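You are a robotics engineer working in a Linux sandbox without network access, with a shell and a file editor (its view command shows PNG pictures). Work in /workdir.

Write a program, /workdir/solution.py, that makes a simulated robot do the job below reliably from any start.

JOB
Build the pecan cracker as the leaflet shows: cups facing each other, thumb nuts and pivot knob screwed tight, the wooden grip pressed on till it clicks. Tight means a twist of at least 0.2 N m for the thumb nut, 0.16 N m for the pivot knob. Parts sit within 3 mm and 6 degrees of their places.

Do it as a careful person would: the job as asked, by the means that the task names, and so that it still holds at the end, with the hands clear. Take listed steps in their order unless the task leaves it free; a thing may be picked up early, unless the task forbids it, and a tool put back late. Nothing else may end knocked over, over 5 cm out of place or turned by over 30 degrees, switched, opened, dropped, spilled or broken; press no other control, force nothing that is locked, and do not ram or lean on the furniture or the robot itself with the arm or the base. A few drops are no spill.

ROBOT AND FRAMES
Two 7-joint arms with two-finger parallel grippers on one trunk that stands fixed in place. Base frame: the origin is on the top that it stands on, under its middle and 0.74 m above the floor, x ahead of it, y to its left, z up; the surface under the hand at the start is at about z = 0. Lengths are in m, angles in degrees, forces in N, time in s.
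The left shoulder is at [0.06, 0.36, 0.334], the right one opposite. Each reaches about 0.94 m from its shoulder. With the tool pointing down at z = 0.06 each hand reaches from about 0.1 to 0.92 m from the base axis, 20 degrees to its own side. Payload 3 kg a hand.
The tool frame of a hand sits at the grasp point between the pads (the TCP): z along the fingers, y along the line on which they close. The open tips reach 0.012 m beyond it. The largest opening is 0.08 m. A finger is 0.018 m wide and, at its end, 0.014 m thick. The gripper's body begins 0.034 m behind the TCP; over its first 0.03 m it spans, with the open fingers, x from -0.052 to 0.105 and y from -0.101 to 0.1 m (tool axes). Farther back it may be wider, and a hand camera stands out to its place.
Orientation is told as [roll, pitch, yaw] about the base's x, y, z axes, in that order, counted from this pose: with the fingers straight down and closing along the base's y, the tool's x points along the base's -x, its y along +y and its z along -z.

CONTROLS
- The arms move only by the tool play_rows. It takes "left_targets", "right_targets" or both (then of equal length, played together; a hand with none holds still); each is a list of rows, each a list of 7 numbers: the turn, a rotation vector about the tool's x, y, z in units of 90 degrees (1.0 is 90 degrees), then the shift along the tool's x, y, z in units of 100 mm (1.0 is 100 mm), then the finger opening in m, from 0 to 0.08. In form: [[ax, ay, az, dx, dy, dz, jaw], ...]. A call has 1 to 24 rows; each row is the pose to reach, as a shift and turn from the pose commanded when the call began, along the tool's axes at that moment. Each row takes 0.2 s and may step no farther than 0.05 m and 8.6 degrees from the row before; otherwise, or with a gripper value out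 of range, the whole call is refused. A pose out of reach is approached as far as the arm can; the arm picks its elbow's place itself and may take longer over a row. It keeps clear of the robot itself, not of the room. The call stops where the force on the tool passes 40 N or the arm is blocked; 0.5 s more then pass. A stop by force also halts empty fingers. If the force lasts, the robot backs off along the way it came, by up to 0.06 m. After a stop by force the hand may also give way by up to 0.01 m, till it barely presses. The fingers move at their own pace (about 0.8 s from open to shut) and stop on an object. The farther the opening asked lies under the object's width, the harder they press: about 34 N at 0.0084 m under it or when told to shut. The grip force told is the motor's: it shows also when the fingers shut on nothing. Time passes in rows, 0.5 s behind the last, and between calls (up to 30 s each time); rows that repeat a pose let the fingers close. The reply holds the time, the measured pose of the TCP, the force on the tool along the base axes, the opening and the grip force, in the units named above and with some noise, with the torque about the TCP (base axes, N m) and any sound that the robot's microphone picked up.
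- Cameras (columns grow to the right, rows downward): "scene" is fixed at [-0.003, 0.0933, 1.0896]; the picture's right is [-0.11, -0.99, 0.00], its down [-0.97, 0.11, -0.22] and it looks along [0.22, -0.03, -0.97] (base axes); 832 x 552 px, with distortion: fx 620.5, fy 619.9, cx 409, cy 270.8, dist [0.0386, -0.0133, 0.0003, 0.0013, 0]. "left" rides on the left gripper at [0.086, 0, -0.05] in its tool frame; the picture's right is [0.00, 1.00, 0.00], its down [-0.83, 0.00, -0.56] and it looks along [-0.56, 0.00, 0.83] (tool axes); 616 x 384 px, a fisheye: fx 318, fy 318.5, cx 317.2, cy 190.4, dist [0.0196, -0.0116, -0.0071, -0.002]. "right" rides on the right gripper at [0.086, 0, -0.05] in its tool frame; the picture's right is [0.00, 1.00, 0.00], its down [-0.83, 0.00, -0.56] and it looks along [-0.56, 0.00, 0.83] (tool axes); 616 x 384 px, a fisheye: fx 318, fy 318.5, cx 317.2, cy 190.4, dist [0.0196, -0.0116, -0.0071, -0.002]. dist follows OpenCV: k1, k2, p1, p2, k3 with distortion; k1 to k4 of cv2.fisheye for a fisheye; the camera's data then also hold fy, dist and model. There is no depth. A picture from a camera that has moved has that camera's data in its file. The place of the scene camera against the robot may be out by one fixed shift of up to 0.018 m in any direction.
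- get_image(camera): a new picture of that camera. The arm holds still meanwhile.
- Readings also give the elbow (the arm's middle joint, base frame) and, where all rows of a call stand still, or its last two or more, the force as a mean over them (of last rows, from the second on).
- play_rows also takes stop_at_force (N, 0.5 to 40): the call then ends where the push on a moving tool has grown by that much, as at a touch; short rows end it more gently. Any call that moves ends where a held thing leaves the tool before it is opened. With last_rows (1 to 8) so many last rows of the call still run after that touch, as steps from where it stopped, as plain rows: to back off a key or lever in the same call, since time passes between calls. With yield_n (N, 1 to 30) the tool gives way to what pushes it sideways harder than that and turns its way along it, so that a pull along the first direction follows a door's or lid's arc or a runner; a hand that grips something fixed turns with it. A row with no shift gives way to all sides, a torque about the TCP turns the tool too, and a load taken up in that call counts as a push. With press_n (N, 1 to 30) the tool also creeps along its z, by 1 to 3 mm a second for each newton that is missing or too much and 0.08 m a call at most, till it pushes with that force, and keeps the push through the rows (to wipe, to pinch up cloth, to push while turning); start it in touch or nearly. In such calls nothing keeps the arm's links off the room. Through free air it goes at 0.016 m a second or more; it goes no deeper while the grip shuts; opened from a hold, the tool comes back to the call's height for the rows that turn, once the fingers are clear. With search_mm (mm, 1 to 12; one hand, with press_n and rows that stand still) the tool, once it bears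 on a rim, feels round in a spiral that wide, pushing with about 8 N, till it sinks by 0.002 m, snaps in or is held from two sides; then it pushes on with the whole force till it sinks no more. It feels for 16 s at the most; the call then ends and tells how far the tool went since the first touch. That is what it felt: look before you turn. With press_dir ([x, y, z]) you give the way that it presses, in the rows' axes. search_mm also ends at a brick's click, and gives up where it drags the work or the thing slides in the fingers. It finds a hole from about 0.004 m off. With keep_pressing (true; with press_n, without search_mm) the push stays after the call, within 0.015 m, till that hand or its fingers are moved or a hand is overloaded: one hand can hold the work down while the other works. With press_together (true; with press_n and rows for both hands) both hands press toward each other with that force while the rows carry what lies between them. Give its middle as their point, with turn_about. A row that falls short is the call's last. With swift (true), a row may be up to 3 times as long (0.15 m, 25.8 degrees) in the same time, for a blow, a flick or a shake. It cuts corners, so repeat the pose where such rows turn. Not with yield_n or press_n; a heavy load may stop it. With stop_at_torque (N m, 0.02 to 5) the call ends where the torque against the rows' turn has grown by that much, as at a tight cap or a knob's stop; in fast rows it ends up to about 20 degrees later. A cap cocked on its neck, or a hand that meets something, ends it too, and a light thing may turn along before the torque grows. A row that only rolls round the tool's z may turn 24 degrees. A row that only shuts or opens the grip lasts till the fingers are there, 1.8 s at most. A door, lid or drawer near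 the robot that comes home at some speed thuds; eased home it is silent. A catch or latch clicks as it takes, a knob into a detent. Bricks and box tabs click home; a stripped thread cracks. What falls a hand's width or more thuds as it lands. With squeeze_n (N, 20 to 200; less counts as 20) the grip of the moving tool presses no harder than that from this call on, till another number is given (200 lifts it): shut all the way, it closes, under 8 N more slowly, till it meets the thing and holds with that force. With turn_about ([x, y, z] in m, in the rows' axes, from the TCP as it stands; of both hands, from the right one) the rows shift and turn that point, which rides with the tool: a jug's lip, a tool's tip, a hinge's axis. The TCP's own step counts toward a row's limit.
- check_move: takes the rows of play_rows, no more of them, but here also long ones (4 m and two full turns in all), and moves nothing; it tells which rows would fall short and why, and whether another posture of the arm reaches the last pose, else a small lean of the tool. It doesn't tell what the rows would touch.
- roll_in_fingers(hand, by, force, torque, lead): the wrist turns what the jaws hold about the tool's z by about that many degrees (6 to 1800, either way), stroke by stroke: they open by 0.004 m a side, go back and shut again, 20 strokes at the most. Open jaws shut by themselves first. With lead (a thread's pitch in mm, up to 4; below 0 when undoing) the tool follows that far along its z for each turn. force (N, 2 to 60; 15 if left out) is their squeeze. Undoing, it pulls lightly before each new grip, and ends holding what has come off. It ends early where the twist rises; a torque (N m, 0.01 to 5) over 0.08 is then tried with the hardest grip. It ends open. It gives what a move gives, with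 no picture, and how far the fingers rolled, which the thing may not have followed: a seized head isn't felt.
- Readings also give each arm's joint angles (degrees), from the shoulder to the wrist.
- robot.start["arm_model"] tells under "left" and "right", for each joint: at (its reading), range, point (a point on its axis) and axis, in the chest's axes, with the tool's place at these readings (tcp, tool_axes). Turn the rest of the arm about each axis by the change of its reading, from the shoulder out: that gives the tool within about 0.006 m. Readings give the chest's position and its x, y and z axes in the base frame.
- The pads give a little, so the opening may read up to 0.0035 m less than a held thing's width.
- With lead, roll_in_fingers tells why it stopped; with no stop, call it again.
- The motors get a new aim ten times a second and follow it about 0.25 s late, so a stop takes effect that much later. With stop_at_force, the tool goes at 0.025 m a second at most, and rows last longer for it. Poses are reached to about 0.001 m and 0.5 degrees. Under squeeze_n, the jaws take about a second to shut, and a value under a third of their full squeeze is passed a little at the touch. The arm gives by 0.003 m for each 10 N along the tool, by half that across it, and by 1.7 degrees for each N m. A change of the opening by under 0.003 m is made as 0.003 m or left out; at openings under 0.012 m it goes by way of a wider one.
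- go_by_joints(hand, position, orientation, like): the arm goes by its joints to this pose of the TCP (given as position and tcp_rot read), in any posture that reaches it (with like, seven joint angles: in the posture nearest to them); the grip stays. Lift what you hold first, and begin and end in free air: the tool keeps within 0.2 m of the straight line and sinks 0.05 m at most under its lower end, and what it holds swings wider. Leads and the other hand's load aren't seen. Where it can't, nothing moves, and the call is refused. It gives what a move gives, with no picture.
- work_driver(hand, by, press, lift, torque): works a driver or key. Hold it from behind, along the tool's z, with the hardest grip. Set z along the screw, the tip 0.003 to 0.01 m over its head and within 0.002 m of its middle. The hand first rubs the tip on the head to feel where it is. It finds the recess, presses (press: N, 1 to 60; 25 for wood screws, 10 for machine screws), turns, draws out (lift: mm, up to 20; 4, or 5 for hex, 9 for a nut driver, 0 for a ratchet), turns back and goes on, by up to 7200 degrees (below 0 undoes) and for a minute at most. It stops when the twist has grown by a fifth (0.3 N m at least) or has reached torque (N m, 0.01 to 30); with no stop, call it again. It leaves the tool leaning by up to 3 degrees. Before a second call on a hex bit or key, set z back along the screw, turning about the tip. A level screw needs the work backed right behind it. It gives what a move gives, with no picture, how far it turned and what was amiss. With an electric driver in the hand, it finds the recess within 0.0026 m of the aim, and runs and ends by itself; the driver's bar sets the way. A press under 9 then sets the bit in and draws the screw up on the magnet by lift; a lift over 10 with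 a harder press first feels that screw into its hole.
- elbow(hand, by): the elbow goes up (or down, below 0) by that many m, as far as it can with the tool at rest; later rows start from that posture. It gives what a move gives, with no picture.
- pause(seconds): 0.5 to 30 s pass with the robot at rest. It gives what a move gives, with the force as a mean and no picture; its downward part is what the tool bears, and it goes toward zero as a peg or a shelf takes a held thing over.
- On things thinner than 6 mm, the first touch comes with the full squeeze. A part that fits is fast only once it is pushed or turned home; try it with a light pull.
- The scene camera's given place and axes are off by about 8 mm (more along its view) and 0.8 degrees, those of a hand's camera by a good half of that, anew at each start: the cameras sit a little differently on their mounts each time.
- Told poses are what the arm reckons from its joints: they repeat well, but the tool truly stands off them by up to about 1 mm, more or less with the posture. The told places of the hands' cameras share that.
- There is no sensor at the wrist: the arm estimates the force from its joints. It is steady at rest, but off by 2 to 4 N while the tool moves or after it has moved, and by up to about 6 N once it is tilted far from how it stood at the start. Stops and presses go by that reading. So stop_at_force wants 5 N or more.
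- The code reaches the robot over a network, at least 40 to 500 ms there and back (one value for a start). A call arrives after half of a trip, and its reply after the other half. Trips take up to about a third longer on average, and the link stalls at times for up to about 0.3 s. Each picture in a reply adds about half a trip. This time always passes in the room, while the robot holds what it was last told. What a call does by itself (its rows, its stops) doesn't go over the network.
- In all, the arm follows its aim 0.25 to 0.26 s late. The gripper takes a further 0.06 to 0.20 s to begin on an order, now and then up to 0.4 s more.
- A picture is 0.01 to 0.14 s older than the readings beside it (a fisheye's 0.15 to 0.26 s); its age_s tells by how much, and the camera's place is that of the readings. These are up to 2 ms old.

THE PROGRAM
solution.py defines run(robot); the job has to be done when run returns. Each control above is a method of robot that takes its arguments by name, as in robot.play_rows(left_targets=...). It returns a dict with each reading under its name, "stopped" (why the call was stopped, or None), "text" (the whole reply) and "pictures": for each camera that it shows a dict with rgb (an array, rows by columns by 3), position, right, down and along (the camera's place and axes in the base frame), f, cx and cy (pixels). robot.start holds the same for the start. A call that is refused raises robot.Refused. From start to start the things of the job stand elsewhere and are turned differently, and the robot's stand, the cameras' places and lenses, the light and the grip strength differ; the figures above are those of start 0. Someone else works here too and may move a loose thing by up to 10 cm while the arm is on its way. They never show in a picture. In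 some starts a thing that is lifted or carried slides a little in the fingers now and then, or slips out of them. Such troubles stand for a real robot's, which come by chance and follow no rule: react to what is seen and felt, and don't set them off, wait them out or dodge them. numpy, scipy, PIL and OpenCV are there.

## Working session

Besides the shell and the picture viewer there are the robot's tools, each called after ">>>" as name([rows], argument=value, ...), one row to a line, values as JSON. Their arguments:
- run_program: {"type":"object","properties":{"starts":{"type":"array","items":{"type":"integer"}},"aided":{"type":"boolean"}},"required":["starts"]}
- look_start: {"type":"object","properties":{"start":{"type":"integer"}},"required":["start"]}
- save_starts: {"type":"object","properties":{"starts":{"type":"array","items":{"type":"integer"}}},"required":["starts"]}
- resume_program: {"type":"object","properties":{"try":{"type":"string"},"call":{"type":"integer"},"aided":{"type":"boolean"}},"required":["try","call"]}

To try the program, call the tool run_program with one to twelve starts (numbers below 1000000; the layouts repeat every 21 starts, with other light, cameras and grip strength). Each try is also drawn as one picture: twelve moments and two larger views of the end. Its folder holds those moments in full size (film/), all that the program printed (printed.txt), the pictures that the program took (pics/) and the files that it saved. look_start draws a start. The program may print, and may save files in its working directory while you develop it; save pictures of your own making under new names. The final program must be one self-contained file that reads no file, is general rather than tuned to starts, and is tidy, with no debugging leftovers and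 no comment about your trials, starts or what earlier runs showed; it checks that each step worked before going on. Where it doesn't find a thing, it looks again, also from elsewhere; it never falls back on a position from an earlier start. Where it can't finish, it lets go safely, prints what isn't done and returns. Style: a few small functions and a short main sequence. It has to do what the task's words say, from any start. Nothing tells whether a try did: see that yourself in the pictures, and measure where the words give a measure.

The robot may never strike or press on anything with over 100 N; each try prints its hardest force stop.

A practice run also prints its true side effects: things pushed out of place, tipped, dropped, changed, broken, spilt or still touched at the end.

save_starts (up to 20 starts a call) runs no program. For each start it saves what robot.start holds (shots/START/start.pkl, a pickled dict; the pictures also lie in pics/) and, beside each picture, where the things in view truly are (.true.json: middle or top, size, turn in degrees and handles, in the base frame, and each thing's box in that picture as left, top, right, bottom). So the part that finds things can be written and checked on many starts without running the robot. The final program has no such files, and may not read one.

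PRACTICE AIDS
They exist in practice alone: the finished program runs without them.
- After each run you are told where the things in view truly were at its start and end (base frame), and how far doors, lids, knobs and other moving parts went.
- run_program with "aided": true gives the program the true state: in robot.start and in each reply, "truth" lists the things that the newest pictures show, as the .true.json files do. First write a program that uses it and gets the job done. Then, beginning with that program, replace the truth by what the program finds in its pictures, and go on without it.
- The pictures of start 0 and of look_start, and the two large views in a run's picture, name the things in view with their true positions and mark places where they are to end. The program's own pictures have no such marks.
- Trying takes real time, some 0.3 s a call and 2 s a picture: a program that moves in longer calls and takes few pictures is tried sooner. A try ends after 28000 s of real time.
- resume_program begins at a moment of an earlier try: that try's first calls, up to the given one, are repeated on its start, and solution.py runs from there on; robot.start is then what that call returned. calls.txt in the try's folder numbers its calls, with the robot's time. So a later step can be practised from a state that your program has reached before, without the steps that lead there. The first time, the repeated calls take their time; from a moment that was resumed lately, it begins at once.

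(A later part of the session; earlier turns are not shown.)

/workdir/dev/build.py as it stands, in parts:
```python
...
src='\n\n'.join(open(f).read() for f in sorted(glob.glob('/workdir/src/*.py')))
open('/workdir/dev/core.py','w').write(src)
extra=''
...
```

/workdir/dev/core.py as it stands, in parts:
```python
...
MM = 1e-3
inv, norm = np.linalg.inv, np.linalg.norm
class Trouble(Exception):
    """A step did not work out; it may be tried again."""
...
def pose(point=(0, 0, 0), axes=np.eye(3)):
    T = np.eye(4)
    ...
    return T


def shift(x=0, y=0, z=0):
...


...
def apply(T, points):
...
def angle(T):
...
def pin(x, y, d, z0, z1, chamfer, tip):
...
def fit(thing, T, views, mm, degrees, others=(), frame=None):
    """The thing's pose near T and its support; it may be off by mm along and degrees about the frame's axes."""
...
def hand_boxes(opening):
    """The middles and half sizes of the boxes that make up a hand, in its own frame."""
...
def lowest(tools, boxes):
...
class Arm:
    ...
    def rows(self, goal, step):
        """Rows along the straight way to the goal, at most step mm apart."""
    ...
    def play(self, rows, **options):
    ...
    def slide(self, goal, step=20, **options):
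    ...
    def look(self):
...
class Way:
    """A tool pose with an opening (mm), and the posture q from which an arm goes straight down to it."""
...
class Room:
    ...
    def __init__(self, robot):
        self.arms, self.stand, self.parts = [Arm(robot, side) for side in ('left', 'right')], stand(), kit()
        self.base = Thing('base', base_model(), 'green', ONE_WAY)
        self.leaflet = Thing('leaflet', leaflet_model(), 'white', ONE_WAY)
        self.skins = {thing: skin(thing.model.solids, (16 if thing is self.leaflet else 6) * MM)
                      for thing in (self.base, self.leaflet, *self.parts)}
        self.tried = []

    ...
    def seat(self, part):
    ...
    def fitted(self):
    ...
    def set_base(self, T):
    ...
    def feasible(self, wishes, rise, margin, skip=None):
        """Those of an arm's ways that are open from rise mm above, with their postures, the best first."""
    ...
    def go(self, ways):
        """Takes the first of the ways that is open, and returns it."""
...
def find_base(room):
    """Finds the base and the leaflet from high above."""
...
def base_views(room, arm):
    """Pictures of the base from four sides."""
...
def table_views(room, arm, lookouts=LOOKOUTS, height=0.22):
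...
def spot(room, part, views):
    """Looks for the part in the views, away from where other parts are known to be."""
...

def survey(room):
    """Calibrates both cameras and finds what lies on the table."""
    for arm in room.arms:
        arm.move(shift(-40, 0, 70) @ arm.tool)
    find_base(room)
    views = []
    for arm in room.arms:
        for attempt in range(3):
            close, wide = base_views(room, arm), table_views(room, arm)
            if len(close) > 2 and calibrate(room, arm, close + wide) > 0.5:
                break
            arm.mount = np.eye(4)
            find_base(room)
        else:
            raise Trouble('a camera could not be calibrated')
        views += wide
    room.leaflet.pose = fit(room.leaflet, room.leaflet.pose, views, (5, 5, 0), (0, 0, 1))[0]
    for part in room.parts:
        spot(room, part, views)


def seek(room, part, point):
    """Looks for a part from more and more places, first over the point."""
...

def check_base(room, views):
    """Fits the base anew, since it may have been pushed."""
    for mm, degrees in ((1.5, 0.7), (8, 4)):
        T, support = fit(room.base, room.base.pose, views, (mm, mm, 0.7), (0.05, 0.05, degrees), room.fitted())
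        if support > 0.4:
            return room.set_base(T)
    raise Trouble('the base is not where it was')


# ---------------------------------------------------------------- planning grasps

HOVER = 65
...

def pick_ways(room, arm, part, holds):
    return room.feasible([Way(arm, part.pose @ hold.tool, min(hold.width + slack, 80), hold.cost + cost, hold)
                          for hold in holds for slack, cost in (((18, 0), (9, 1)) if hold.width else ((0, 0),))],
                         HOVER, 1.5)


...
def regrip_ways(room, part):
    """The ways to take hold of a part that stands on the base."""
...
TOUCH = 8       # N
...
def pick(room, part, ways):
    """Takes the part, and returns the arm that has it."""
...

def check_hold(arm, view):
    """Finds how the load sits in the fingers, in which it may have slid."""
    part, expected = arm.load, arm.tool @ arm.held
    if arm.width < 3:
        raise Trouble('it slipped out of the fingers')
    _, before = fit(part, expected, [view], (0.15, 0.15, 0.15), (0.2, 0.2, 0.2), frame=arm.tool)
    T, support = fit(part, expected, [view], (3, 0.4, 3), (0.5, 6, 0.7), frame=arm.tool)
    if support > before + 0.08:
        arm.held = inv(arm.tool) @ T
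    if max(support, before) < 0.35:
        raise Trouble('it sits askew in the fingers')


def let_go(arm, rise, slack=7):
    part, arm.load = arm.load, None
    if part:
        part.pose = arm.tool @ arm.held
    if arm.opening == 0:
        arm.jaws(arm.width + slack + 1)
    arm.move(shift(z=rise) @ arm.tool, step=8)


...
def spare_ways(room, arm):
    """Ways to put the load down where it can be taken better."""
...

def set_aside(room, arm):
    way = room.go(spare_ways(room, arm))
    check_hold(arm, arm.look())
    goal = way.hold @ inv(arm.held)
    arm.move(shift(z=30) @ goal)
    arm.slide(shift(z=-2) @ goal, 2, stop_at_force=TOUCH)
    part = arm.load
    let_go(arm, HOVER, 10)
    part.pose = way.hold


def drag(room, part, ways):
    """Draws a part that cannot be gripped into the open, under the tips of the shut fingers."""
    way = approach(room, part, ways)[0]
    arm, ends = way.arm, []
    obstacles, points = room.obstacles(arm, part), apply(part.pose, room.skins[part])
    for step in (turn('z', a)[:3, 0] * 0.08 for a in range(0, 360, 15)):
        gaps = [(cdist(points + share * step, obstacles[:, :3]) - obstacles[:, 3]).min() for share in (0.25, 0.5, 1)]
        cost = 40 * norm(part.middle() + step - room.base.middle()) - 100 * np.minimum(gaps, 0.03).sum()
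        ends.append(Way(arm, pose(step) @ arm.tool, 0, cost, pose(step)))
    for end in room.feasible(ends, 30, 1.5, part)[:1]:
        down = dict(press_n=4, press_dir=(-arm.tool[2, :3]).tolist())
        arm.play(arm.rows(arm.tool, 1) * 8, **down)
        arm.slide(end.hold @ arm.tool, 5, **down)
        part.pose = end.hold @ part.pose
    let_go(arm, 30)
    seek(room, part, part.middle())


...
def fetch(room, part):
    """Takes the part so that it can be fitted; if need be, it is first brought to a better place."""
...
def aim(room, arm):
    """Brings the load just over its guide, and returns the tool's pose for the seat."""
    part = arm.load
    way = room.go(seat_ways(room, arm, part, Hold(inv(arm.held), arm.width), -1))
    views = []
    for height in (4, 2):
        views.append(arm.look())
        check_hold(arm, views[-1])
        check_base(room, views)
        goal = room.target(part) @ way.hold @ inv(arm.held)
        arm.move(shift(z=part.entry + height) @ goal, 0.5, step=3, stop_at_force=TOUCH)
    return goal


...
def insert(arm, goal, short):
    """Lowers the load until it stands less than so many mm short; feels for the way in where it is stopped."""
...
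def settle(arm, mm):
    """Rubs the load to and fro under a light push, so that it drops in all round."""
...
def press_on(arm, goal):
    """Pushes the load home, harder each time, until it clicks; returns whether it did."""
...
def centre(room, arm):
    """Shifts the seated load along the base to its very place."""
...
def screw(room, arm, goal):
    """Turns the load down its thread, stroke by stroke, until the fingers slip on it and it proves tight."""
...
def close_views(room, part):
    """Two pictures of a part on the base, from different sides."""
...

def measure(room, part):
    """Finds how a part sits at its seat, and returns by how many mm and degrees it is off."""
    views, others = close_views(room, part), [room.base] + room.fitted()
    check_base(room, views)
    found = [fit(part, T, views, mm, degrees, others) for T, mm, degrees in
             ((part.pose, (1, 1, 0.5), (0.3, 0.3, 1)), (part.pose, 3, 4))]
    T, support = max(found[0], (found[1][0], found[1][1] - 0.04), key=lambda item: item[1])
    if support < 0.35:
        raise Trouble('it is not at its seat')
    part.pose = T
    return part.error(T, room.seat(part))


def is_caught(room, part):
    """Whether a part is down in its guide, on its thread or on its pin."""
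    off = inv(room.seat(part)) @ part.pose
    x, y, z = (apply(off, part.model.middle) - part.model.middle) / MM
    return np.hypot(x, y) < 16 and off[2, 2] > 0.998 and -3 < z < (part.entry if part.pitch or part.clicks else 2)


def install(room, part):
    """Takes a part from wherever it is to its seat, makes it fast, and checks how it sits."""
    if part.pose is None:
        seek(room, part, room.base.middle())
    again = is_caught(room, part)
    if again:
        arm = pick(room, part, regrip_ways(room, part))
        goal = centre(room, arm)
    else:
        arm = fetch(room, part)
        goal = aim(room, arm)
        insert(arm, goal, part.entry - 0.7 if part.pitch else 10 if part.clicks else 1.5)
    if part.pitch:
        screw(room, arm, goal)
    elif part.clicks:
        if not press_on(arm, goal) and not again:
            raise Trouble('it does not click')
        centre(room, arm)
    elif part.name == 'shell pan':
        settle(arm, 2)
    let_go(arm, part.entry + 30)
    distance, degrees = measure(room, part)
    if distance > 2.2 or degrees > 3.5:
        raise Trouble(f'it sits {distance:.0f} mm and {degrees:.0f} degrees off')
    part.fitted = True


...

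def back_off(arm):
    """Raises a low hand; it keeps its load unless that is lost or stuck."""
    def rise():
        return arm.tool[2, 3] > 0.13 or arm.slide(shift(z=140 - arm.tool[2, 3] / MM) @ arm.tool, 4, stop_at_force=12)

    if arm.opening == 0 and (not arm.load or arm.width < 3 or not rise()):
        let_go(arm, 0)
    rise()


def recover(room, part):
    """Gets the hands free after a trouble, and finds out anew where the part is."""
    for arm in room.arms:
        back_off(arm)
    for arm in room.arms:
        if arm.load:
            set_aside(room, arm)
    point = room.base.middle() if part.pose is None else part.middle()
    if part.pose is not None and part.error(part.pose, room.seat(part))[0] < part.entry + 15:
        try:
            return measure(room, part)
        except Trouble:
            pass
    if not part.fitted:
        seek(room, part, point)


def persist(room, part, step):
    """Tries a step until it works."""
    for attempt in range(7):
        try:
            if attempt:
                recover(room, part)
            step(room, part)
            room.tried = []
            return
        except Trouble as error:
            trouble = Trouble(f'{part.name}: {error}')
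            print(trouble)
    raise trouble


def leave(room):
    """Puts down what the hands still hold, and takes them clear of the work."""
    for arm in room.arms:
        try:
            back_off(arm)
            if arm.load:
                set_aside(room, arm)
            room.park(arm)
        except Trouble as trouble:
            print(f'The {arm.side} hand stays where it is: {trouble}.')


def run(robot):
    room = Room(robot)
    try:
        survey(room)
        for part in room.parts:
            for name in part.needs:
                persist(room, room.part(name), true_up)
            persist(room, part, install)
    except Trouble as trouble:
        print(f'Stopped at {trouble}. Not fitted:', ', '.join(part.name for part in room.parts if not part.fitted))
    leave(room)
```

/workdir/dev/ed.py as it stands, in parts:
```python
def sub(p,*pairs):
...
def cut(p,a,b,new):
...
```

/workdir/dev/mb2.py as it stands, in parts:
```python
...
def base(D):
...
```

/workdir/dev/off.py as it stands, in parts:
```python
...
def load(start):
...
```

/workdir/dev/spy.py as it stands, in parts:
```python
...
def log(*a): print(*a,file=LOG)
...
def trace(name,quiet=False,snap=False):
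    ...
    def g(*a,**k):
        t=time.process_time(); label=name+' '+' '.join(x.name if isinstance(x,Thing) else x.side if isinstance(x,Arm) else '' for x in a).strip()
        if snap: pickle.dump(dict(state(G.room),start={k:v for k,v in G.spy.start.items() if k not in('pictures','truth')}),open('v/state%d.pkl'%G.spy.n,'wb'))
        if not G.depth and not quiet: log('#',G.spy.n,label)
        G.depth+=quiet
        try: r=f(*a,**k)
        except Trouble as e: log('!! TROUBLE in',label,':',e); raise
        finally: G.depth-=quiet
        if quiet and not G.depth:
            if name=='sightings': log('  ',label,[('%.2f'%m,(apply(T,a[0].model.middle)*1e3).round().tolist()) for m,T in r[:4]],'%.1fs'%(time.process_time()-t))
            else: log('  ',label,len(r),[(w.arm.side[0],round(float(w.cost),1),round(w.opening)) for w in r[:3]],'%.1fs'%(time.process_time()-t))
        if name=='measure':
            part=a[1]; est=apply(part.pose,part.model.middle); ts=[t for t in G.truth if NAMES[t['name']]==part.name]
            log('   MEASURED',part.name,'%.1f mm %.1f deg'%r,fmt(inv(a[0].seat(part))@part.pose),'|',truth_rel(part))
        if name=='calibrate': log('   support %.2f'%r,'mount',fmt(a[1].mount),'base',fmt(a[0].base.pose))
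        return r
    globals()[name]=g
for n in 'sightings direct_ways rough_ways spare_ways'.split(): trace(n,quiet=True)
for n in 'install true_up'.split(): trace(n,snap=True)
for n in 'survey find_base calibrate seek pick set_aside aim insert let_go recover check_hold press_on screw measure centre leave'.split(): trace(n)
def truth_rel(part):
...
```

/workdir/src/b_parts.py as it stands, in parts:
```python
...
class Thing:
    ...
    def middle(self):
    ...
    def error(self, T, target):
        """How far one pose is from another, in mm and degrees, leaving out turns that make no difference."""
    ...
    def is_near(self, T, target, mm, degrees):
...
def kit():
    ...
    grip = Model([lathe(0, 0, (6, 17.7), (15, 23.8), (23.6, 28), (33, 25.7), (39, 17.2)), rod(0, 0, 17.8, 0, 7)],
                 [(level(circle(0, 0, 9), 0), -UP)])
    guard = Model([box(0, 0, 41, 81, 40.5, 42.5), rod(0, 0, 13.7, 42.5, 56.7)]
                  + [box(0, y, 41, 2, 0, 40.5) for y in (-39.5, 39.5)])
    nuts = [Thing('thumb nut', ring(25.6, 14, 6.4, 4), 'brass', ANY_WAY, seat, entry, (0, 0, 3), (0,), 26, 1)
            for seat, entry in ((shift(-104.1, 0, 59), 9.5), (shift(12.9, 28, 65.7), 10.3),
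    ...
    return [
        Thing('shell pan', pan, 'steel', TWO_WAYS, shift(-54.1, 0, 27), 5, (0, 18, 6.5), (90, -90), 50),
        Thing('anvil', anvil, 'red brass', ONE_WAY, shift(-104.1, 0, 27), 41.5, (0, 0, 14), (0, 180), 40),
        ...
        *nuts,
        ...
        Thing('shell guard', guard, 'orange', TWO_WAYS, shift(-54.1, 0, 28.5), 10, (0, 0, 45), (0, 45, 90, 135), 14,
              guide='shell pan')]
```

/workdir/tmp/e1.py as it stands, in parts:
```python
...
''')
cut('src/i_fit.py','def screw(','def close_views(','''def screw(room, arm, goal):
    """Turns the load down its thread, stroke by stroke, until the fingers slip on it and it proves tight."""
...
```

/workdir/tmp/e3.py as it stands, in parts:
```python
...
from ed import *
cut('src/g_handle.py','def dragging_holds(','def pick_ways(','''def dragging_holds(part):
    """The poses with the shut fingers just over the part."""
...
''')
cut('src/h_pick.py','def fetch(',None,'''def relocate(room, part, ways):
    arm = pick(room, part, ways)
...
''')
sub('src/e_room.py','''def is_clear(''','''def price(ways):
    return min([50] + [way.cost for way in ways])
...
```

```bash
cd /workdir && export OPENBLAS_NUM_THREADS=1 && cat > tmp/e4.py <<'E'
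import sys; sys.path.insert(0,'/workdir/dev')
from ed import *
sub('src/b_parts.py',"(0, 18, 6.5), (90, -90), 50)","(0, 18, 6.5), (90,), 50)","              guide='shell pan')]","              guide='shell pan', needs=('lever', 'ram'))]")
cut('src/h_pick.py','def check_hold(','def let_go(','''def check_hold(arm, view):
    """Finds how the load sits in the fingers, in which it may have slid or turned; returns the support."""
    if arm.width < 3:
        raise Trouble('it slipped out of the fingers')
    expected, best = arm.tool @ arm.held, -1
    for mm, degrees, gain in ((0.2, 0.2, 0), (3, 0.3, 0.08), (3, 5, 0.07), (6, 15, 0.1)):
        T, support = fit(arm.load, expected, [view], (mm, min(mm, 0.4), mm), (0.3, degrees, min(degrees, 0.7)),
                         frame=arm.tool @ shift(z=5))
        if support > best + gain:
            arm.held, best = inv(arm.tool) @ T if support > 0.35 else arm.held, support
    return best


''')
cut('src/h_pick.py','def set_aside(','def drag(','''def set_aside(room, arm):
    """Puts the load down on a free place."""
    part, way = arm.load, room.go(spare_ways(room, arm))
    check_hold(arm, arm.look())
    goal = way.hold @ inv(arm.held)
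    if lowest(goal[None], hand_boxes(arm.width + 10)) < 0.5 * MM or angle(inv(goal) @ way.goal) > 8:
        goal = way.goal
    if arm.slide(shift(z=30) @ goal, 4, stop_at_force=TOUCH):
        arm.slide(shift(z=-2) @ goal, 2, stop_at_force=TOUCH)
    let_go(arm, HOVER, 10)
    part.pose = way.hold


''')
sub('src/i_fit.py','''        check_hold(arm, views[-1])
''','''        if check_hold(arm, views[-1]) < 0.35 or angle(inv(way.goal) @ room.seat(part) @ way.hold @ inv(arm.held)) > 12:
            raise Trouble('it sits askew in the fingers')
''')
cut('src/i_fit.py','def measure(',None,'''def measure(room, part):
    """Finds how a part sits at its seat."""
    views, others = close_views(room, part), [room.base] + room.fitted()
    check_base(room, views)
    found = [fit(part, T, views, mm, degrees, others) for T, mm, degrees in
             ((part.pose, (1, 1, 0.5), (0.3, 0.3, 1)), (part.pose, 3, 4))]
    T, support = max(found[0], (found[1][0], found[1][1] - 0.04), key=lambda item: item[1])
    if support < 0.35:
        raise Trouble('it is not at its seat')
    part.pose = T


def is_caught(room, part):
    """Whether a part is down in its guide, on its thread or on its pin."""
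    off = inv(room.seat(part)) @ part.pose
    x, y, z = (apply(off, part.model.middle) - part.model.middle) / MM
    return np.hypot(x, y) < 16 and off[2, 2] > 0.998 and -3 < z < (part.entry if part.pitch or part.clicks else 2)


def install(room, part):
    """Takes a part from wherever it is to its seat, makes it fast, and checks that it is there."""
    if part.pose is None:
        seek(room, part, room.base.middle())
    again = is_caught(room, part)
    if again:
        arm = pick(room, part, regrip_ways(room, part))
        goal = centre(room, arm)
    else:
        arm = fetch(room, part)
        goal = aim(room, arm)
        insert(arm, goal, part.entry - 0.7 if part.pitch else 10 if part.clicks else 1.5)
    if part.pitch:
        screw(room, arm, goal)
    elif part.clicks:
        if not press_on(arm, goal) and not again:
            raise Trouble('it does not click')
        centre(room, arm)
    elif part.name == 'shell pan':
        settle(arm, 2)
        centre(room, arm)
    let_go(arm, part.entry + 30)
    measure(room, part)
    if not is_caught(room, part) or part.pose[2, 3] > room.seat(part)[2, 3] + 2.5 * MM:
        raise Trouble('it is not down in its seat')
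    part.fitted = True
    true_up(room, part, False)


def true_up(room, part, look=True):
    """Sets a fitted part right if it stands off its place."""
    if look:
        measure(room, part)
    for _ in range(2):
        if part.is_near(part.pose, room.seat(part), 1.7, 3) or part.pitch or not (ways := regrip_ways(room, part)):
            return
        arm = pick(room, part, ways)
        centre(room, arm)
        let_go(arm, part.entry + 30)
        measure(room, part)
''')
sub('src/g_handle.py','def pick_ways(room, arm, part, holds):','def pick_ways(room, arm, part, holds):',
'''    return room.feasible([Way(arm, part.pose @ hold.tool, min(hold.width + slack, 80), hold.cost + cost, hold)
                          for hold in holds for slack, cost in (((18, 0), (9, 1)) if hold.width else ((0, 0),))],
                         HOVER, 1.5)''','''    slacks = ((18, 0), (9, 1), (6, 3))[:3 if len(holds) < 10 else 2] if holds[0].width else ((0, 0),)
    return room.feasible([Way(arm, part.pose @ hold.tool, min(hold.width + slack, 80), hold.cost + cost, hold)
                          for hold in holds for slack, cost in slacks], HOVER, 1.3)''')
sub('src/f_find.py','''    for part in room.parts:
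        spot(room, part, views)

''','''    spot_all(room, views)

''','''def survey(room):''','''def spot_all(room, views):
    """Finds the loose parts; for those that these views miss it looks from higher up."""
    loose = [part for part in room.parts if not part.fitted and not is_caught(room, part)]
    for part in loose:
        part.pose = None
    missing = [part for part in loose if not spot(room, part, views)]
    if missing:
        views = views + [view for arm in room.arms for view in table_views(room, arm, height=0.3)]
        for part in missing:
            spot(room, part, views)


def survey(room):''')
sub('src/i_fit.py','''    off = inv(room.seat(part)) @ part.pose
    x, y, z''','''    if part.pose is None:
        return False
    off = inv(room.seat(part)) @ part.pose
    x, y, z''')
cut('src/j_main.py','def back_off(','def leave(','''def back_off(arm):
    """Raises a low hand; it keeps its load unless that is lost or stuck."""
    def rise():
        goal = shift(z=110 - arm.tool[2, 3] / MM) @ arm.tool
        return arm.tool[2, 3] > 0.1 or not arm.play(arm.rows(goal, 4), stop_at_force=12)['stopped']

    if arm.opening == 0 and (not arm.load or arm.load.fitted or arm.width < 3 or not rise()):
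        let_go(arm, 0)
    rise()


def recover(room, part, thorough):
    """Gets the hands free after a trouble, and finds out anew where things are."""
    for arm in room.arms:
        back_off(arm)
    for arm in room.arms:
        if arm.load:
            set_aside(room, arm)
    if room.base_lost:
        find_base(room)
        check_base(room, base_views(room, room.arms[0]))
    if part.pose is not None and part.error(part.pose, room.seat(part))[0] < part.entry + 15:
        try:
            return measure(room, part)
        except Trouble:
            part.fitted = False
    if thorough:
        spot_all(room, [view for arm in room.arms for view in table_views(room, arm)])
    else:
        seek(room, part, room.base.middle() if part.pose is None else part.middle())


def make_sure(room, part):
    """Fits a part, or sets it right if it is fitted; after a trouble it tries again."""
    for attempt in range(9):
        try:
            if attempt:
                recover(room, part, attempt % 3 == 0)
            (true_up if part.fitted else install)(room, part)
            room.tried = []
            return
        except Trouble as error:
            trouble = Trouble(f'{part.name}: {error}')
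            print(trouble)
    raise trouble


''')
sub('src/j_main.py','''                persist(room, room.part(name), true_up)
            persist(room, part, install)''','''                make_sure(room, room.part(name))
            make_sure(room, part)''')
sub('src/e_room.py','self.tried = []','self.tried, self.base_lost = [], False')
cut('src/f_find.py','def check_base(',None,'''def check_base(room, views):
    """Fits the base anew, since it may have been pushed."""
    if not views:
        raise Trouble('the base cannot be looked at')
    for mm, degrees in ((1.5, 0.7), (8, 4)):
        T, support = fit(room.base, room.base.pose, views, (mm, mm, 0.7), (0.05, 0.05, degrees), room.fitted())
        room.base_lost = support < 0.4
        if not room.base_lost:
            return room.set_base(T)
    raise Trouble('the base is not where it was')
''')
sub('dev/spy.py',"log('   MEASURED',part.name,'%.1f mm %.1f deg'%r,","log('   MEASURED',part.name,'%.1f mm %.1f deg'%part.error(part.pose,a[0].seat(part)),",
"measure centre leave'","measure centre leave drag spot_all'","'sightings direct_ways rough_ways spare_ways'","'sightings direct_ways rough_ways spare_ways blocker'",
"            else: log('  ',label,len(r)","            elif name=='blocker': log('  ',label,r and r.name)\n            else: log('  ',label,len(r)")
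E
python3 tmp/e4.py; python3 dev/build.py dev/spy.py; python3 -m pyflakes dev/core.py 2>/dev/null | head
```

```text
1635 lines
```

>>> run_program(starts=[6,7,8,15,16,19], aided=true)

```text
start 6: the program ran to its end; ended at 2131 s after 1095 calls; force stops 2, the hardest at 62 N; side effects: none; picture: runs/026_start6/film.png
truly, at the start (base frame, m): cracker base middle [0.351, -0.022, 0.038], turned -93.0 degrees; shell pan middle [0.03, 0.213, 0.006], turned 122.0 degrees; anvil block middle [0.257, 0.174, 0.016], turned -19.0 degrees; ram bar middle [0.096, 0.12, 0.017], turned -155.0 degrees; keeper plate middle [0.234, -0.259, 0.004], turned -2.0 degrees; pivot spacer middle [0.489, -0.098, 0.01], turned 132.0 degrees; cracker lever middle [0.378, -0.3, 0.013], turned 93.0 degrees; toggle link middle [0.255, -0.423, 0.004], turned 173.0 degrees; shell guard middle [0.495, 0.299, 0.029], turned 134.0 degrees; thumb nut middle [0.414, 0.175, 0.007], turned 1.0 degrees; thumb nut middle [0.347, 0.182, 0.007], turned 88.0 degrees; thumb nut middle [0.368, 0.318, 0.007], turned 125.0 degrees; pivot knob middle [0.101, -0.079, 0.008], turned 120.0 degrees; lever grip middle [0.454, -0.405, 0.014], turned -62.0 degrees; leaflet middle [0.639, 0.022, 0.133], turned -86.0 degrees
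truly, at the end (base frame, m): cracker base middle [0.36, -0.025, 0.038], turned -91.0 degrees; shell pan middle [0.36, 0.029, 0.033], turned -91.0 degrees; anvil block middle [0.362, 0.073, 0.043], turned -91.0 degrees; ram bar middle [0.36, -0.039, 0.056], turned -91.0 degrees; keeper plate middle [0.359, -0.038, 0.062], turned -91.0 degrees; pivot spacer middle [0.489, -0.098, 0.01], turned 132.0 degrees; cracker lever middle [0.378, -0.3, 0.013], turned 93.0 degrees; toggle link middle [0.255, -0.423, 0.004], turned 173.0 degrees; shell guard middle [0.495, 0.299, 0.029], turned 134.0 degrees; thumb nut middle [0.2, 0.04, 0.007], turned 106.0 degrees; thumb nut middle [0.362, 0.079, 0.066], turned -97.0 degrees; thumb nut middle [0.387, -0.039, 0.079], turned 28.0 degrees; pivot knob middle [0.101, -0.079, 0.008], turned 120.0 degrees; lever grip middle [0.454, -0.405, 0.014], turned -62.0 degrees
anvil: it is not where it was
anvil: it is stuck
anvil: it slipped out of the fingers
ram: it slipped out of the fingers
thumb nut: the hand cannot turn
thumb nut: there is no room to turn it
thumb nut: the hand cannot turn
thumb nut: it is nowhere to be seen
thumb nut: it is nowhere to be seen
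thumb nut: the hand met something
thumb nut: the hand met something
thumb nut: the hand met something
thumb nut: the hand met something
thumb nut: it slipped out of the fingers
thumb nut: the hand met something
Stopped at thumb nut: the hand met something. Not fitted: thumb nut, thumb nut, spacer, lever, pivot knob, toggle link, grip, shell guard

start 7: the program ran to its end; ended at 1314 s after 648 calls; force stops 0; side effects: none; picture: runs/026_start7/film.png
truly, at the start (base frame, m): cracker base middle [0.355, 0.05, 0.038], turned -90.0 degrees; shell pan middle [0.221, 0.276, 0.006], turned 135.0 degrees; anvil block middle [0.583, 0.312, 0.016], turned 23.0 degrees; ram bar middle [0.341, -0.256, 0.017], turned 173.0 degrees; keeper plate middle [0.042, -0.121, 0.004], turned 42.0 degrees; pivot spacer middle [0.219, 0.082, 0.01], turned 155.0 degrees; cracker lever middle [0.344, -0.174, 0.013], turned 89.0 degrees; toggle link middle [0.271, -0.398, 0.004], turned -27.0 degrees; shell guard middle [0.458, 0.381, 0.029], turned -104.0 degrees; thumb nut middle [0.333, 0.43, 0.007], turned -36.0 degrees; thumb nut middle [0.166, 0.392, 0.007], turned 158.0 degrees; thumb nut middle [0.414, 0.252, 0.007], turned -10.0 degrees; pivot knob middle [0.188, -0.059, 0.008], turned -63.0 degrees; lever grip middle [0.195, -0.276, 0.014], turned -123.0 degrees; leaflet middle [0.583, -0.04, 0.133], turned -94.0 degrees
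truly, at the end (base frame, m): cracker base middle [0.355, 0.051, 0.038], turned -90.0 degrees; shell pan middle [0.355, 0.104, 0.033], turned 90.0 degrees; anvil block middle [0.355, 0.15, 0.043], turned -90.0 degrees; ram bar middle [0.355, 0.035, 0.056], turned -90.0 degrees; keeper plate middle [0.354, 0.038, 0.062], turned 90.0 degrees; pivot spacer middle [0.219, 0.082, 0.01], turned 155.0 degrees; cracker lever middle [0.344, -0.174, 0.013], turned 89.0 degrees; toggle link middle [0.271, -0.398, 0.004], turned -27.0 degrees; shell guard middle [0.458, 0.381, 0.029], turned -104.0 degrees; thumb nut middle [0.355, 0.155, 0.066], turned 24.0 degrees; thumb nut middle [0.156, 0.393, 0.007], turned 159.0 degrees; thumb nut middle [0.414, 0.252, 0.007], turned -10.0 degrees; pivot knob middle [0.188, -0.059, 0.008], turned -63.0 degrees; lever grip middle [0.195, -0.276, 0.014], turned -123.0 degrees
keeper plate: the fingers did not close on it
thumb nut: the hand cannot turn
thumb nut: there is no room to turn it
thumb nut: the fingers did not close on it
thumb nut: the fingers did not close on it
thumb nut: the fingers did not close on it
thumb nut: the fingers did not close on it
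thumb nut: the place is out of reach
thumb nut: the place is out of reach
thumb nut: the place is out of reach
thumb nut: the place is out of reach
thumb nut: the place is out of reach
Stopped at thumb nut: the place is out of reach. Not fitted: thumb nut, thumb nut, spacer, lever, pivot knob, toggle link, grip, shell guard

start 8: the program ran to its end; ended at 3292 s after 1810 calls; force stops 1, the hardest at 58 N; side effects: none; picture: runs/026_start8/film.png
truly, at the start (base frame, m): cracker base middle [0.337, -0.162, 0.038], turned -91.0 degrees; shell pan middle [0.371, 0.101, 0.006], turned 1.0 degrees; anvil block middle [0.127, 0.08, 0.016], turned -157.0 degrees; ram bar middle [0.107, -0.123, 0.017], turned -176.0 degrees; keeper plate middle [0.291, 0.074, 0.004], turned 145.0 degrees; pivot spacer middle [0.38, -0.517, 0.01], turned -23.0 degrees; cracker lever middle [0.368, -0.355, 0.013], turned -90.0 degrees; toggle link middle [0.238, -0.559, 0.004], turned -129.0 degrees; shell guard middle [0.488, 0.075, 0.029], turned -52.0 degrees; thumb nut middle [0.245, 0.219, 0.007], turned 21.0 degrees; thumb nut middle [0.482, -0.043, 0.007], turned -129.0 degrees; thumb nut middle [0.402, 0.224, 0.007], turned 135.0 degrees; pivot knob middle [0.312, -0.414, 0.008], turned 112.0 degrees; lever grip middle [0.239, -0.399, 0.014], turned -8.0 degrees; leaflet middle [0.653, -0.203, 0.133], turned -89.0 degrees
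truly, at the end (base frame, m): cracker base middle [0.339, -0.164, 0.038], turned -93.0 degrees; shell pan middle [0.338, -0.106, 0.044], turned 87.0 degrees; anvil block middle [0.344, -0.065, 0.043], turned -91.0 degrees; ram bar middle [0.339, -0.18, 0.056], turned -93.0 degrees; keeper plate middle [0.339, -0.178, 0.062], turned 87.0 degrees; pivot spacer middle [0.376, -0.276, 0.037], turned 35.0 degrees; cracker lever middle [0.305, -0.274, 0.06], turned -92.0 degrees; toggle link middle [0.336, -0.247, 0.061], turned 88.0 degrees; shell guard middle [0.488, 0.075, 0.029], turned -52.0 degrees; thumb nut middle [0.344, -0.06, 0.066], turned 136.0 degrees; thumb nut middle [0.311, -0.176, 0.073], turned -92.0 degrees; thumb nut middle [0.367, -0.178, 0.073], turned -143.0 degrees; pivot knob middle [0.376, -0.276, 0.065], turned 92.0 degrees; lever grip middle [0.227, -0.271, 0.077], turned 77.0 degrees
shell pan: it is not down in its seat
thumb nut: it is not where it was
thumb nut: the hand cannot turn
grip: it does not click
grip: it is nowhere to be seen
grip: it is nowhere to be seen
grip: it is nowhere to be seen
grip: it is nowhere to be seen
grip: it is nowhere to be seen
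grip: it is nowhere to be seen
grip: it is nowhere to be seen
grip: it is nowhere to be seen
Stopped at grip: it is nowhere to be seen. Not fitted: grip, shell guard

start 15: the program ran to its end; ended at 3195 s after 1585 calls; force stops 3, the hardest at 59 N; side effects: none; picture: runs/026_start15/film.png
truly, at the start (base frame, m): cracker base middle [0.34, 0.033, 0.038], turned -91.0 degrees; shell pan middle [0.045, 0.147, 0.006], turned -65.0 degrees; anvil block middle [0.374, 0.279, 0.016], turned -5.0 degrees; ram bar middle [0.1, -0.068, 0.017], turned 7.0 degrees; keeper plate middle [0.206, -0.34, 0.004], turned -49.0 degrees; pivot spacer middle [0.211, 0.208, 0.01], turned -155.0 degrees; cracker lever middle [0.397, -0.197, 0.013], turned 69.0 degrees; toggle link middle [0.201, -0.134, 0.004], turned -124.0 degrees; shell guard middle [0.279, 0.329, 0.029], turned 77.0 degrees; thumb nut middle [0.413, 0.368, 0.007], turned 95.0 degrees; thumb nut middle [0.181, 0.328, 0.007], turned 2.0 degrees; thumb nut middle [0.285, 0.256, 0.007], turned 129.0 degrees; pivot knob middle [0.27, -0.239, 0.008], turned 52.0 degrees; lever grip middle [0.294, -0.304, 0.014], turned 89.0 degrees; leaflet middle [0.609, 0.102, 0.133], turned -97.0 degrees
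truly, at the end (base frame, m): cracker base middle [0.339, 0.033, 0.038], turned -91.0 degrees; shell pan middle [0.341, 0.086, 0.033], turned 89.0 degrees; anvil block middle [0.34, 0.131, 0.043], turned -91.0 degrees; ram bar middle [0.339, 0.018, 0.056], turned -91.0 degrees; keeper plate middle [0.34, 0.02, 0.062], turned 89.0 degrees; pivot spacer middle [0.38, -0.078, 0.037], turned -20.0 degrees; cracker lever middle [0.307, -0.078, 0.06], turned -90.0 degrees; toggle link middle [0.338, -0.05, 0.061], turned -91.0 degrees; shell guard middle [0.561, -0.42, 0.029], turned -34.0 degrees; thumb nut middle [0.311, 0.02, 0.073], turned -134.0 degrees; thumb nut middle [0.341, 0.137, 0.066], turned 175.0 degrees; thumb nut middle [0.367, 0.019, 0.073], turned -146.0 degrees; pivot knob middle [0.379, -0.078, 0.065], turned 159.0 degrees; lever grip middle [0.229, -0.077, 0.077], turned 79.0 degrees
anvil: it is not where it was
thumb nut: the hand cannot turn
thumb nut: the hand cannot turn
thumb nut: the hand cannot turn
grip: it does not click
shell guard: it does not go in
shell guard: it does not go in
shell guard: it does not go in
shell guard: it does not go in
shell guard: it is not down in its seat
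shell guard: it is not down in its seat
shell guard: it does not go in
shell guard: it does not go in
shell guard: it does not go in
Stopped at shell guard: it does not go in. Not fitted: shell guard

start 16: the program ran to its end; ended at 1466 s after 840 calls; force stops 0; side effects: none; picture: runs/026_start16/film.png
truly, at the start (base frame, m): cracker base middle [0.319, 0.134, 0.038], turned -76.0 degrees; shell pan middle [0.43, 0.404, 0.006], turned 107.0 degrees; anvil block middle [0.358, 0.495, 0.016], turned 172.0 degrees; ram bar middle [0.234, 0.412, 0.017], turned 7.0 degrees; keeper plate middle [0.151, 0.215, 0.004], turned -165.0 degrees; pivot spacer middle [0.447, -0.138, 0.01], turned 76.0 degrees; cracker lever middle [0.486, -0.075, 0.013], turned -82.0 degrees; toggle link middle [0.301, -0.117, 0.004], turned 63.0 degrees; shell guard middle [0.207, 0.518, 0.029], turned 20.0 degrees; thumb nut middle [0.295, 0.525, 0.007], turned -1.0 degrees; thumb nut middle [0.14, 0.08, 0.007], turned -31.0 degrees; thumb nut middle [0.316, 0.339, 0.007], turned -144.0 degrees; pivot knob middle [0.198, -0.26, 0.008], turned -36.0 degrees; lever grip middle [0.083, 0.032, 0.014], turned -171.0 degrees; leaflet middle [0.63, 0.221, 0.133], turned -92.0 degrees
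truly, at the end (base frame, m): cracker base middle [0.327, 0.137, 0.038], turned -80.0 degrees; shell pan middle [0.318, 0.19, 0.033], turned -79.0 degrees; anvil block middle [0.311, 0.234, 0.043], turned -80.0 degrees; ram bar middle [0.331, 0.122, 0.056], turned -80.0 degrees; keeper plate middle [0.329, 0.124, 0.062], turned -80.0 degrees; pivot spacer middle [0.447, -0.138, 0.01], turned 76.0 degrees; cracker lever middle [0.486, -0.075, 0.013], turned -82.0 degrees; toggle link middle [0.301, -0.117, 0.004], turned 63.0 degrees; shell guard middle [0.207, 0.518, 0.029], turned 20.0 degrees; thumb nut middle [0.56, -0.261, 0.007], turned 179.0 degrees; thumb nut middle [0.298, 0.253, 0.066], turned -136.0 degrees; thumb nut middle [0.316, 0.339, 0.007], turned -144.0 degrees; pivot knob middle [0.198, -0.26, 0.008], turned -36.0 degrees; lever grip middle [0.083, 0.032, 0.014], turned -171.0 degrees
thumb nut: the hand cannot turn
thumb nut: the hand cannot turn
thumb nut: it is not where it was
thumb nut: it is not where it was
thumb nut: it is nowhere to be seen
thumb nut: it is nowhere to be seen
thumb nut: the hand met something
thumb nut: the hand met something
thumb nut: the hand met something
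Stopped at thumb nut: the hand met something. Not fitted: thumb nut, thumb nut, thumb nut, spacer, lever, pivot knob, toggle link, grip, shell guard

start 19: the program ran to its end; ended at 2992 s after 1504 calls; force stops 1, the hardest at 60 N; side effects: none; picture: runs/026_start19/film.png
truly, at the start (base frame, m): cracker base middle [0.41, -0.143, 0.038], turned 96.0 degrees; shell pan middle [0.133, -0.132, 0.006], turned -89.0 degrees; anvil block middle [0.323, 0.215, 0.016], turned 72.0 degrees; ram bar middle [0.25, -0.262, 0.017], turned 92.0 degrees; keeper plate middle [0.089, -0.235, 0.004], turned 59.0 degrees; pivot spacer middle [0.204, -0.428, 0.01], turned 80.0 degrees; cracker lever middle [0.327, -0.406, 0.013], turned -96.0 degrees; toggle link middle [0.441, -0.505, 0.004], turned -111.0 degrees; shell guard middle [0.26, 0.074, 0.029], turned 156.0 degrees; thumb nut middle [0.433, 0.144, 0.007], turned 69.0 degrees; thumb nut middle [0.198, -0.033, 0.007], turned -179.0 degrees; thumb nut middle [0.367, 0.129, 0.007], turned -100.0 degrees; pivot knob middle [0.242, -0.544, 0.008], turned 116.0 degrees; lever grip middle [0.483, -0.34, 0.014], turned 7.0 degrees; leaflet middle [0.626, -0.075, 0.133], turned -88.0 degrees
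truly, at the end (base frame, m): cracker base middle [0.408, -0.143, 0.038], turned 96.0 degrees; shell pan middle [0.409, -0.2, 0.043], turned 97.0 degrees; anvil block middle [0.419, -0.241, 0.043], turned 95.0 degrees; ram bar middle [0.406, -0.124, 0.056], turned 97.0 degrees; keeper plate middle [0.407, -0.13, 0.062], turned 96.0 degrees; pivot spacer middle [0.356, -0.038, 0.037], turned -18.0 degrees; cracker lever middle [0.427, -0.028, 0.06], turned 97.0 degrees; toggle link middle [0.399, -0.058, 0.061], turned -85.0 degrees; shell guard middle [0.461, 0.259, 0.029], turned 67.0 degrees; thumb nut middle [0.435, -0.127, 0.073], turned -153.0 degrees; thumb nut middle [0.379, -0.133, 0.073], turned 2.0 degrees; thumb nut middle [0.419, -0.246, 0.066], turned 101.0 degrees; pivot knob middle [0.356, -0.038, 0.065], turned 126.0 degrees; lever grip middle [0.504, -0.019, 0.077], turned 146.0 degrees
shell pan: it is not where it was
keeper plate: it is not where it was
thumb nut: the hand cannot turn
pivot knob: there is no room to turn it
grip: it is not where it was
grip: it is not where it was
shell guard: the hand met something
shell guard: the hand met something
shell guard: the hand met something
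shell guard: the hand met something
shell guard: the hand met something
shell guard: the hand met something
shell guard: the hand met something
shell guard: the hand met something
shell guard: the hand met something
Stopped at shell guard: the hand met something. Not fitted: shell guard
```

```bash
cd /workdir && ls runs | tail -12 && cat dev/sum.sh dev/lg.sh && wc -l src/*.py
```

```text
023_start3
023_start5
023_start8
024_start29
024_start8
025_start8
026_start15
026_start16
026_start19
026_start6
026_start7
026_start8
#!/bin/bash
# sum.sh run : troubles and oddities
for d in /workdir/runs/$1*; do echo "== $(basename $d) $(grep -h '^real' $d/log.txt)"; grep -h "^# .* install\|^# .* true_up\|MEASURED\|!!\|heard\|limit at\|REFUSED\|left the tool\|Error\|search_mm\|blocked" $d/log.txt | python3 -c "
import sys,re
last=None;n=''
out=[]
for l in sys.stdin:
    if 'REFUSED' in l: continue
    l=l.strip()
    if l.startswith('#'): n=l.split()[1]; continue
    if l.startswith('MEASURED'):
        m=re.search(r'([\d.]+) mm ([\d.]+) deg',l); t=re.search(r'TRUE \[(.*)\] yaw (\S+) tilt (\S+)',l)
        big=float(m[1])>1.4 or float(m[2])>1.5 or (t and (max(abs(float(x)) for x in t[1].split())>1.6 or float(t[3])>1))
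        if not big: continue
    if l.startswith('!!'):
        k=l.split(' : ')[-1]
        if k==last: continue
        last=k
    else: last=None
    if l.startswith('>'): l=re.sub(r'@.*?T -?[\d.]+','',l); l=re.sub(r'\{.*\}','{}',l)
    out.append(n+' '+l[:150])
print(*out[:14],sep=chr(10))
"; done
#!/bin/bash
# lg.sh run [pattern to start from]
f=$(ls -d /workdir/runs/$1* | head -1)/log.txt
sed -n "/${2:-.}/,\$p" $f | grep -v "^    look\|go_by_joints   @" | sed -e 's/stopped in row \([0-9]*\) ([a-z]* hand): the force on the tool changed by as much as was asked; the commanded pose now lies on the row.s line, as far along as the tool got/TOUCH/' -e "s/{'stop_at_force': 8}/sf/" -e 's/play_rows //' -e 's/  */ /g' | sed -e "s/stops so far: [0-9]*, the hardest at [0-9]* N//" | grep -v '^ File\|^ [~^]*$' | cut -c1-${W:-420} | head -${N:-150}
  171 src/a_geometry.py
  107 src/b_parts.py
  270 src/c_vision.py
  213 src/d_arms.py
  193 src/e_room.py
  120 src/f_find.py
  129 src/g_handle.py
  178 src/h_pick.py
  164 src/i_fit.py
   72 src/j_main.py
 1617 total
```

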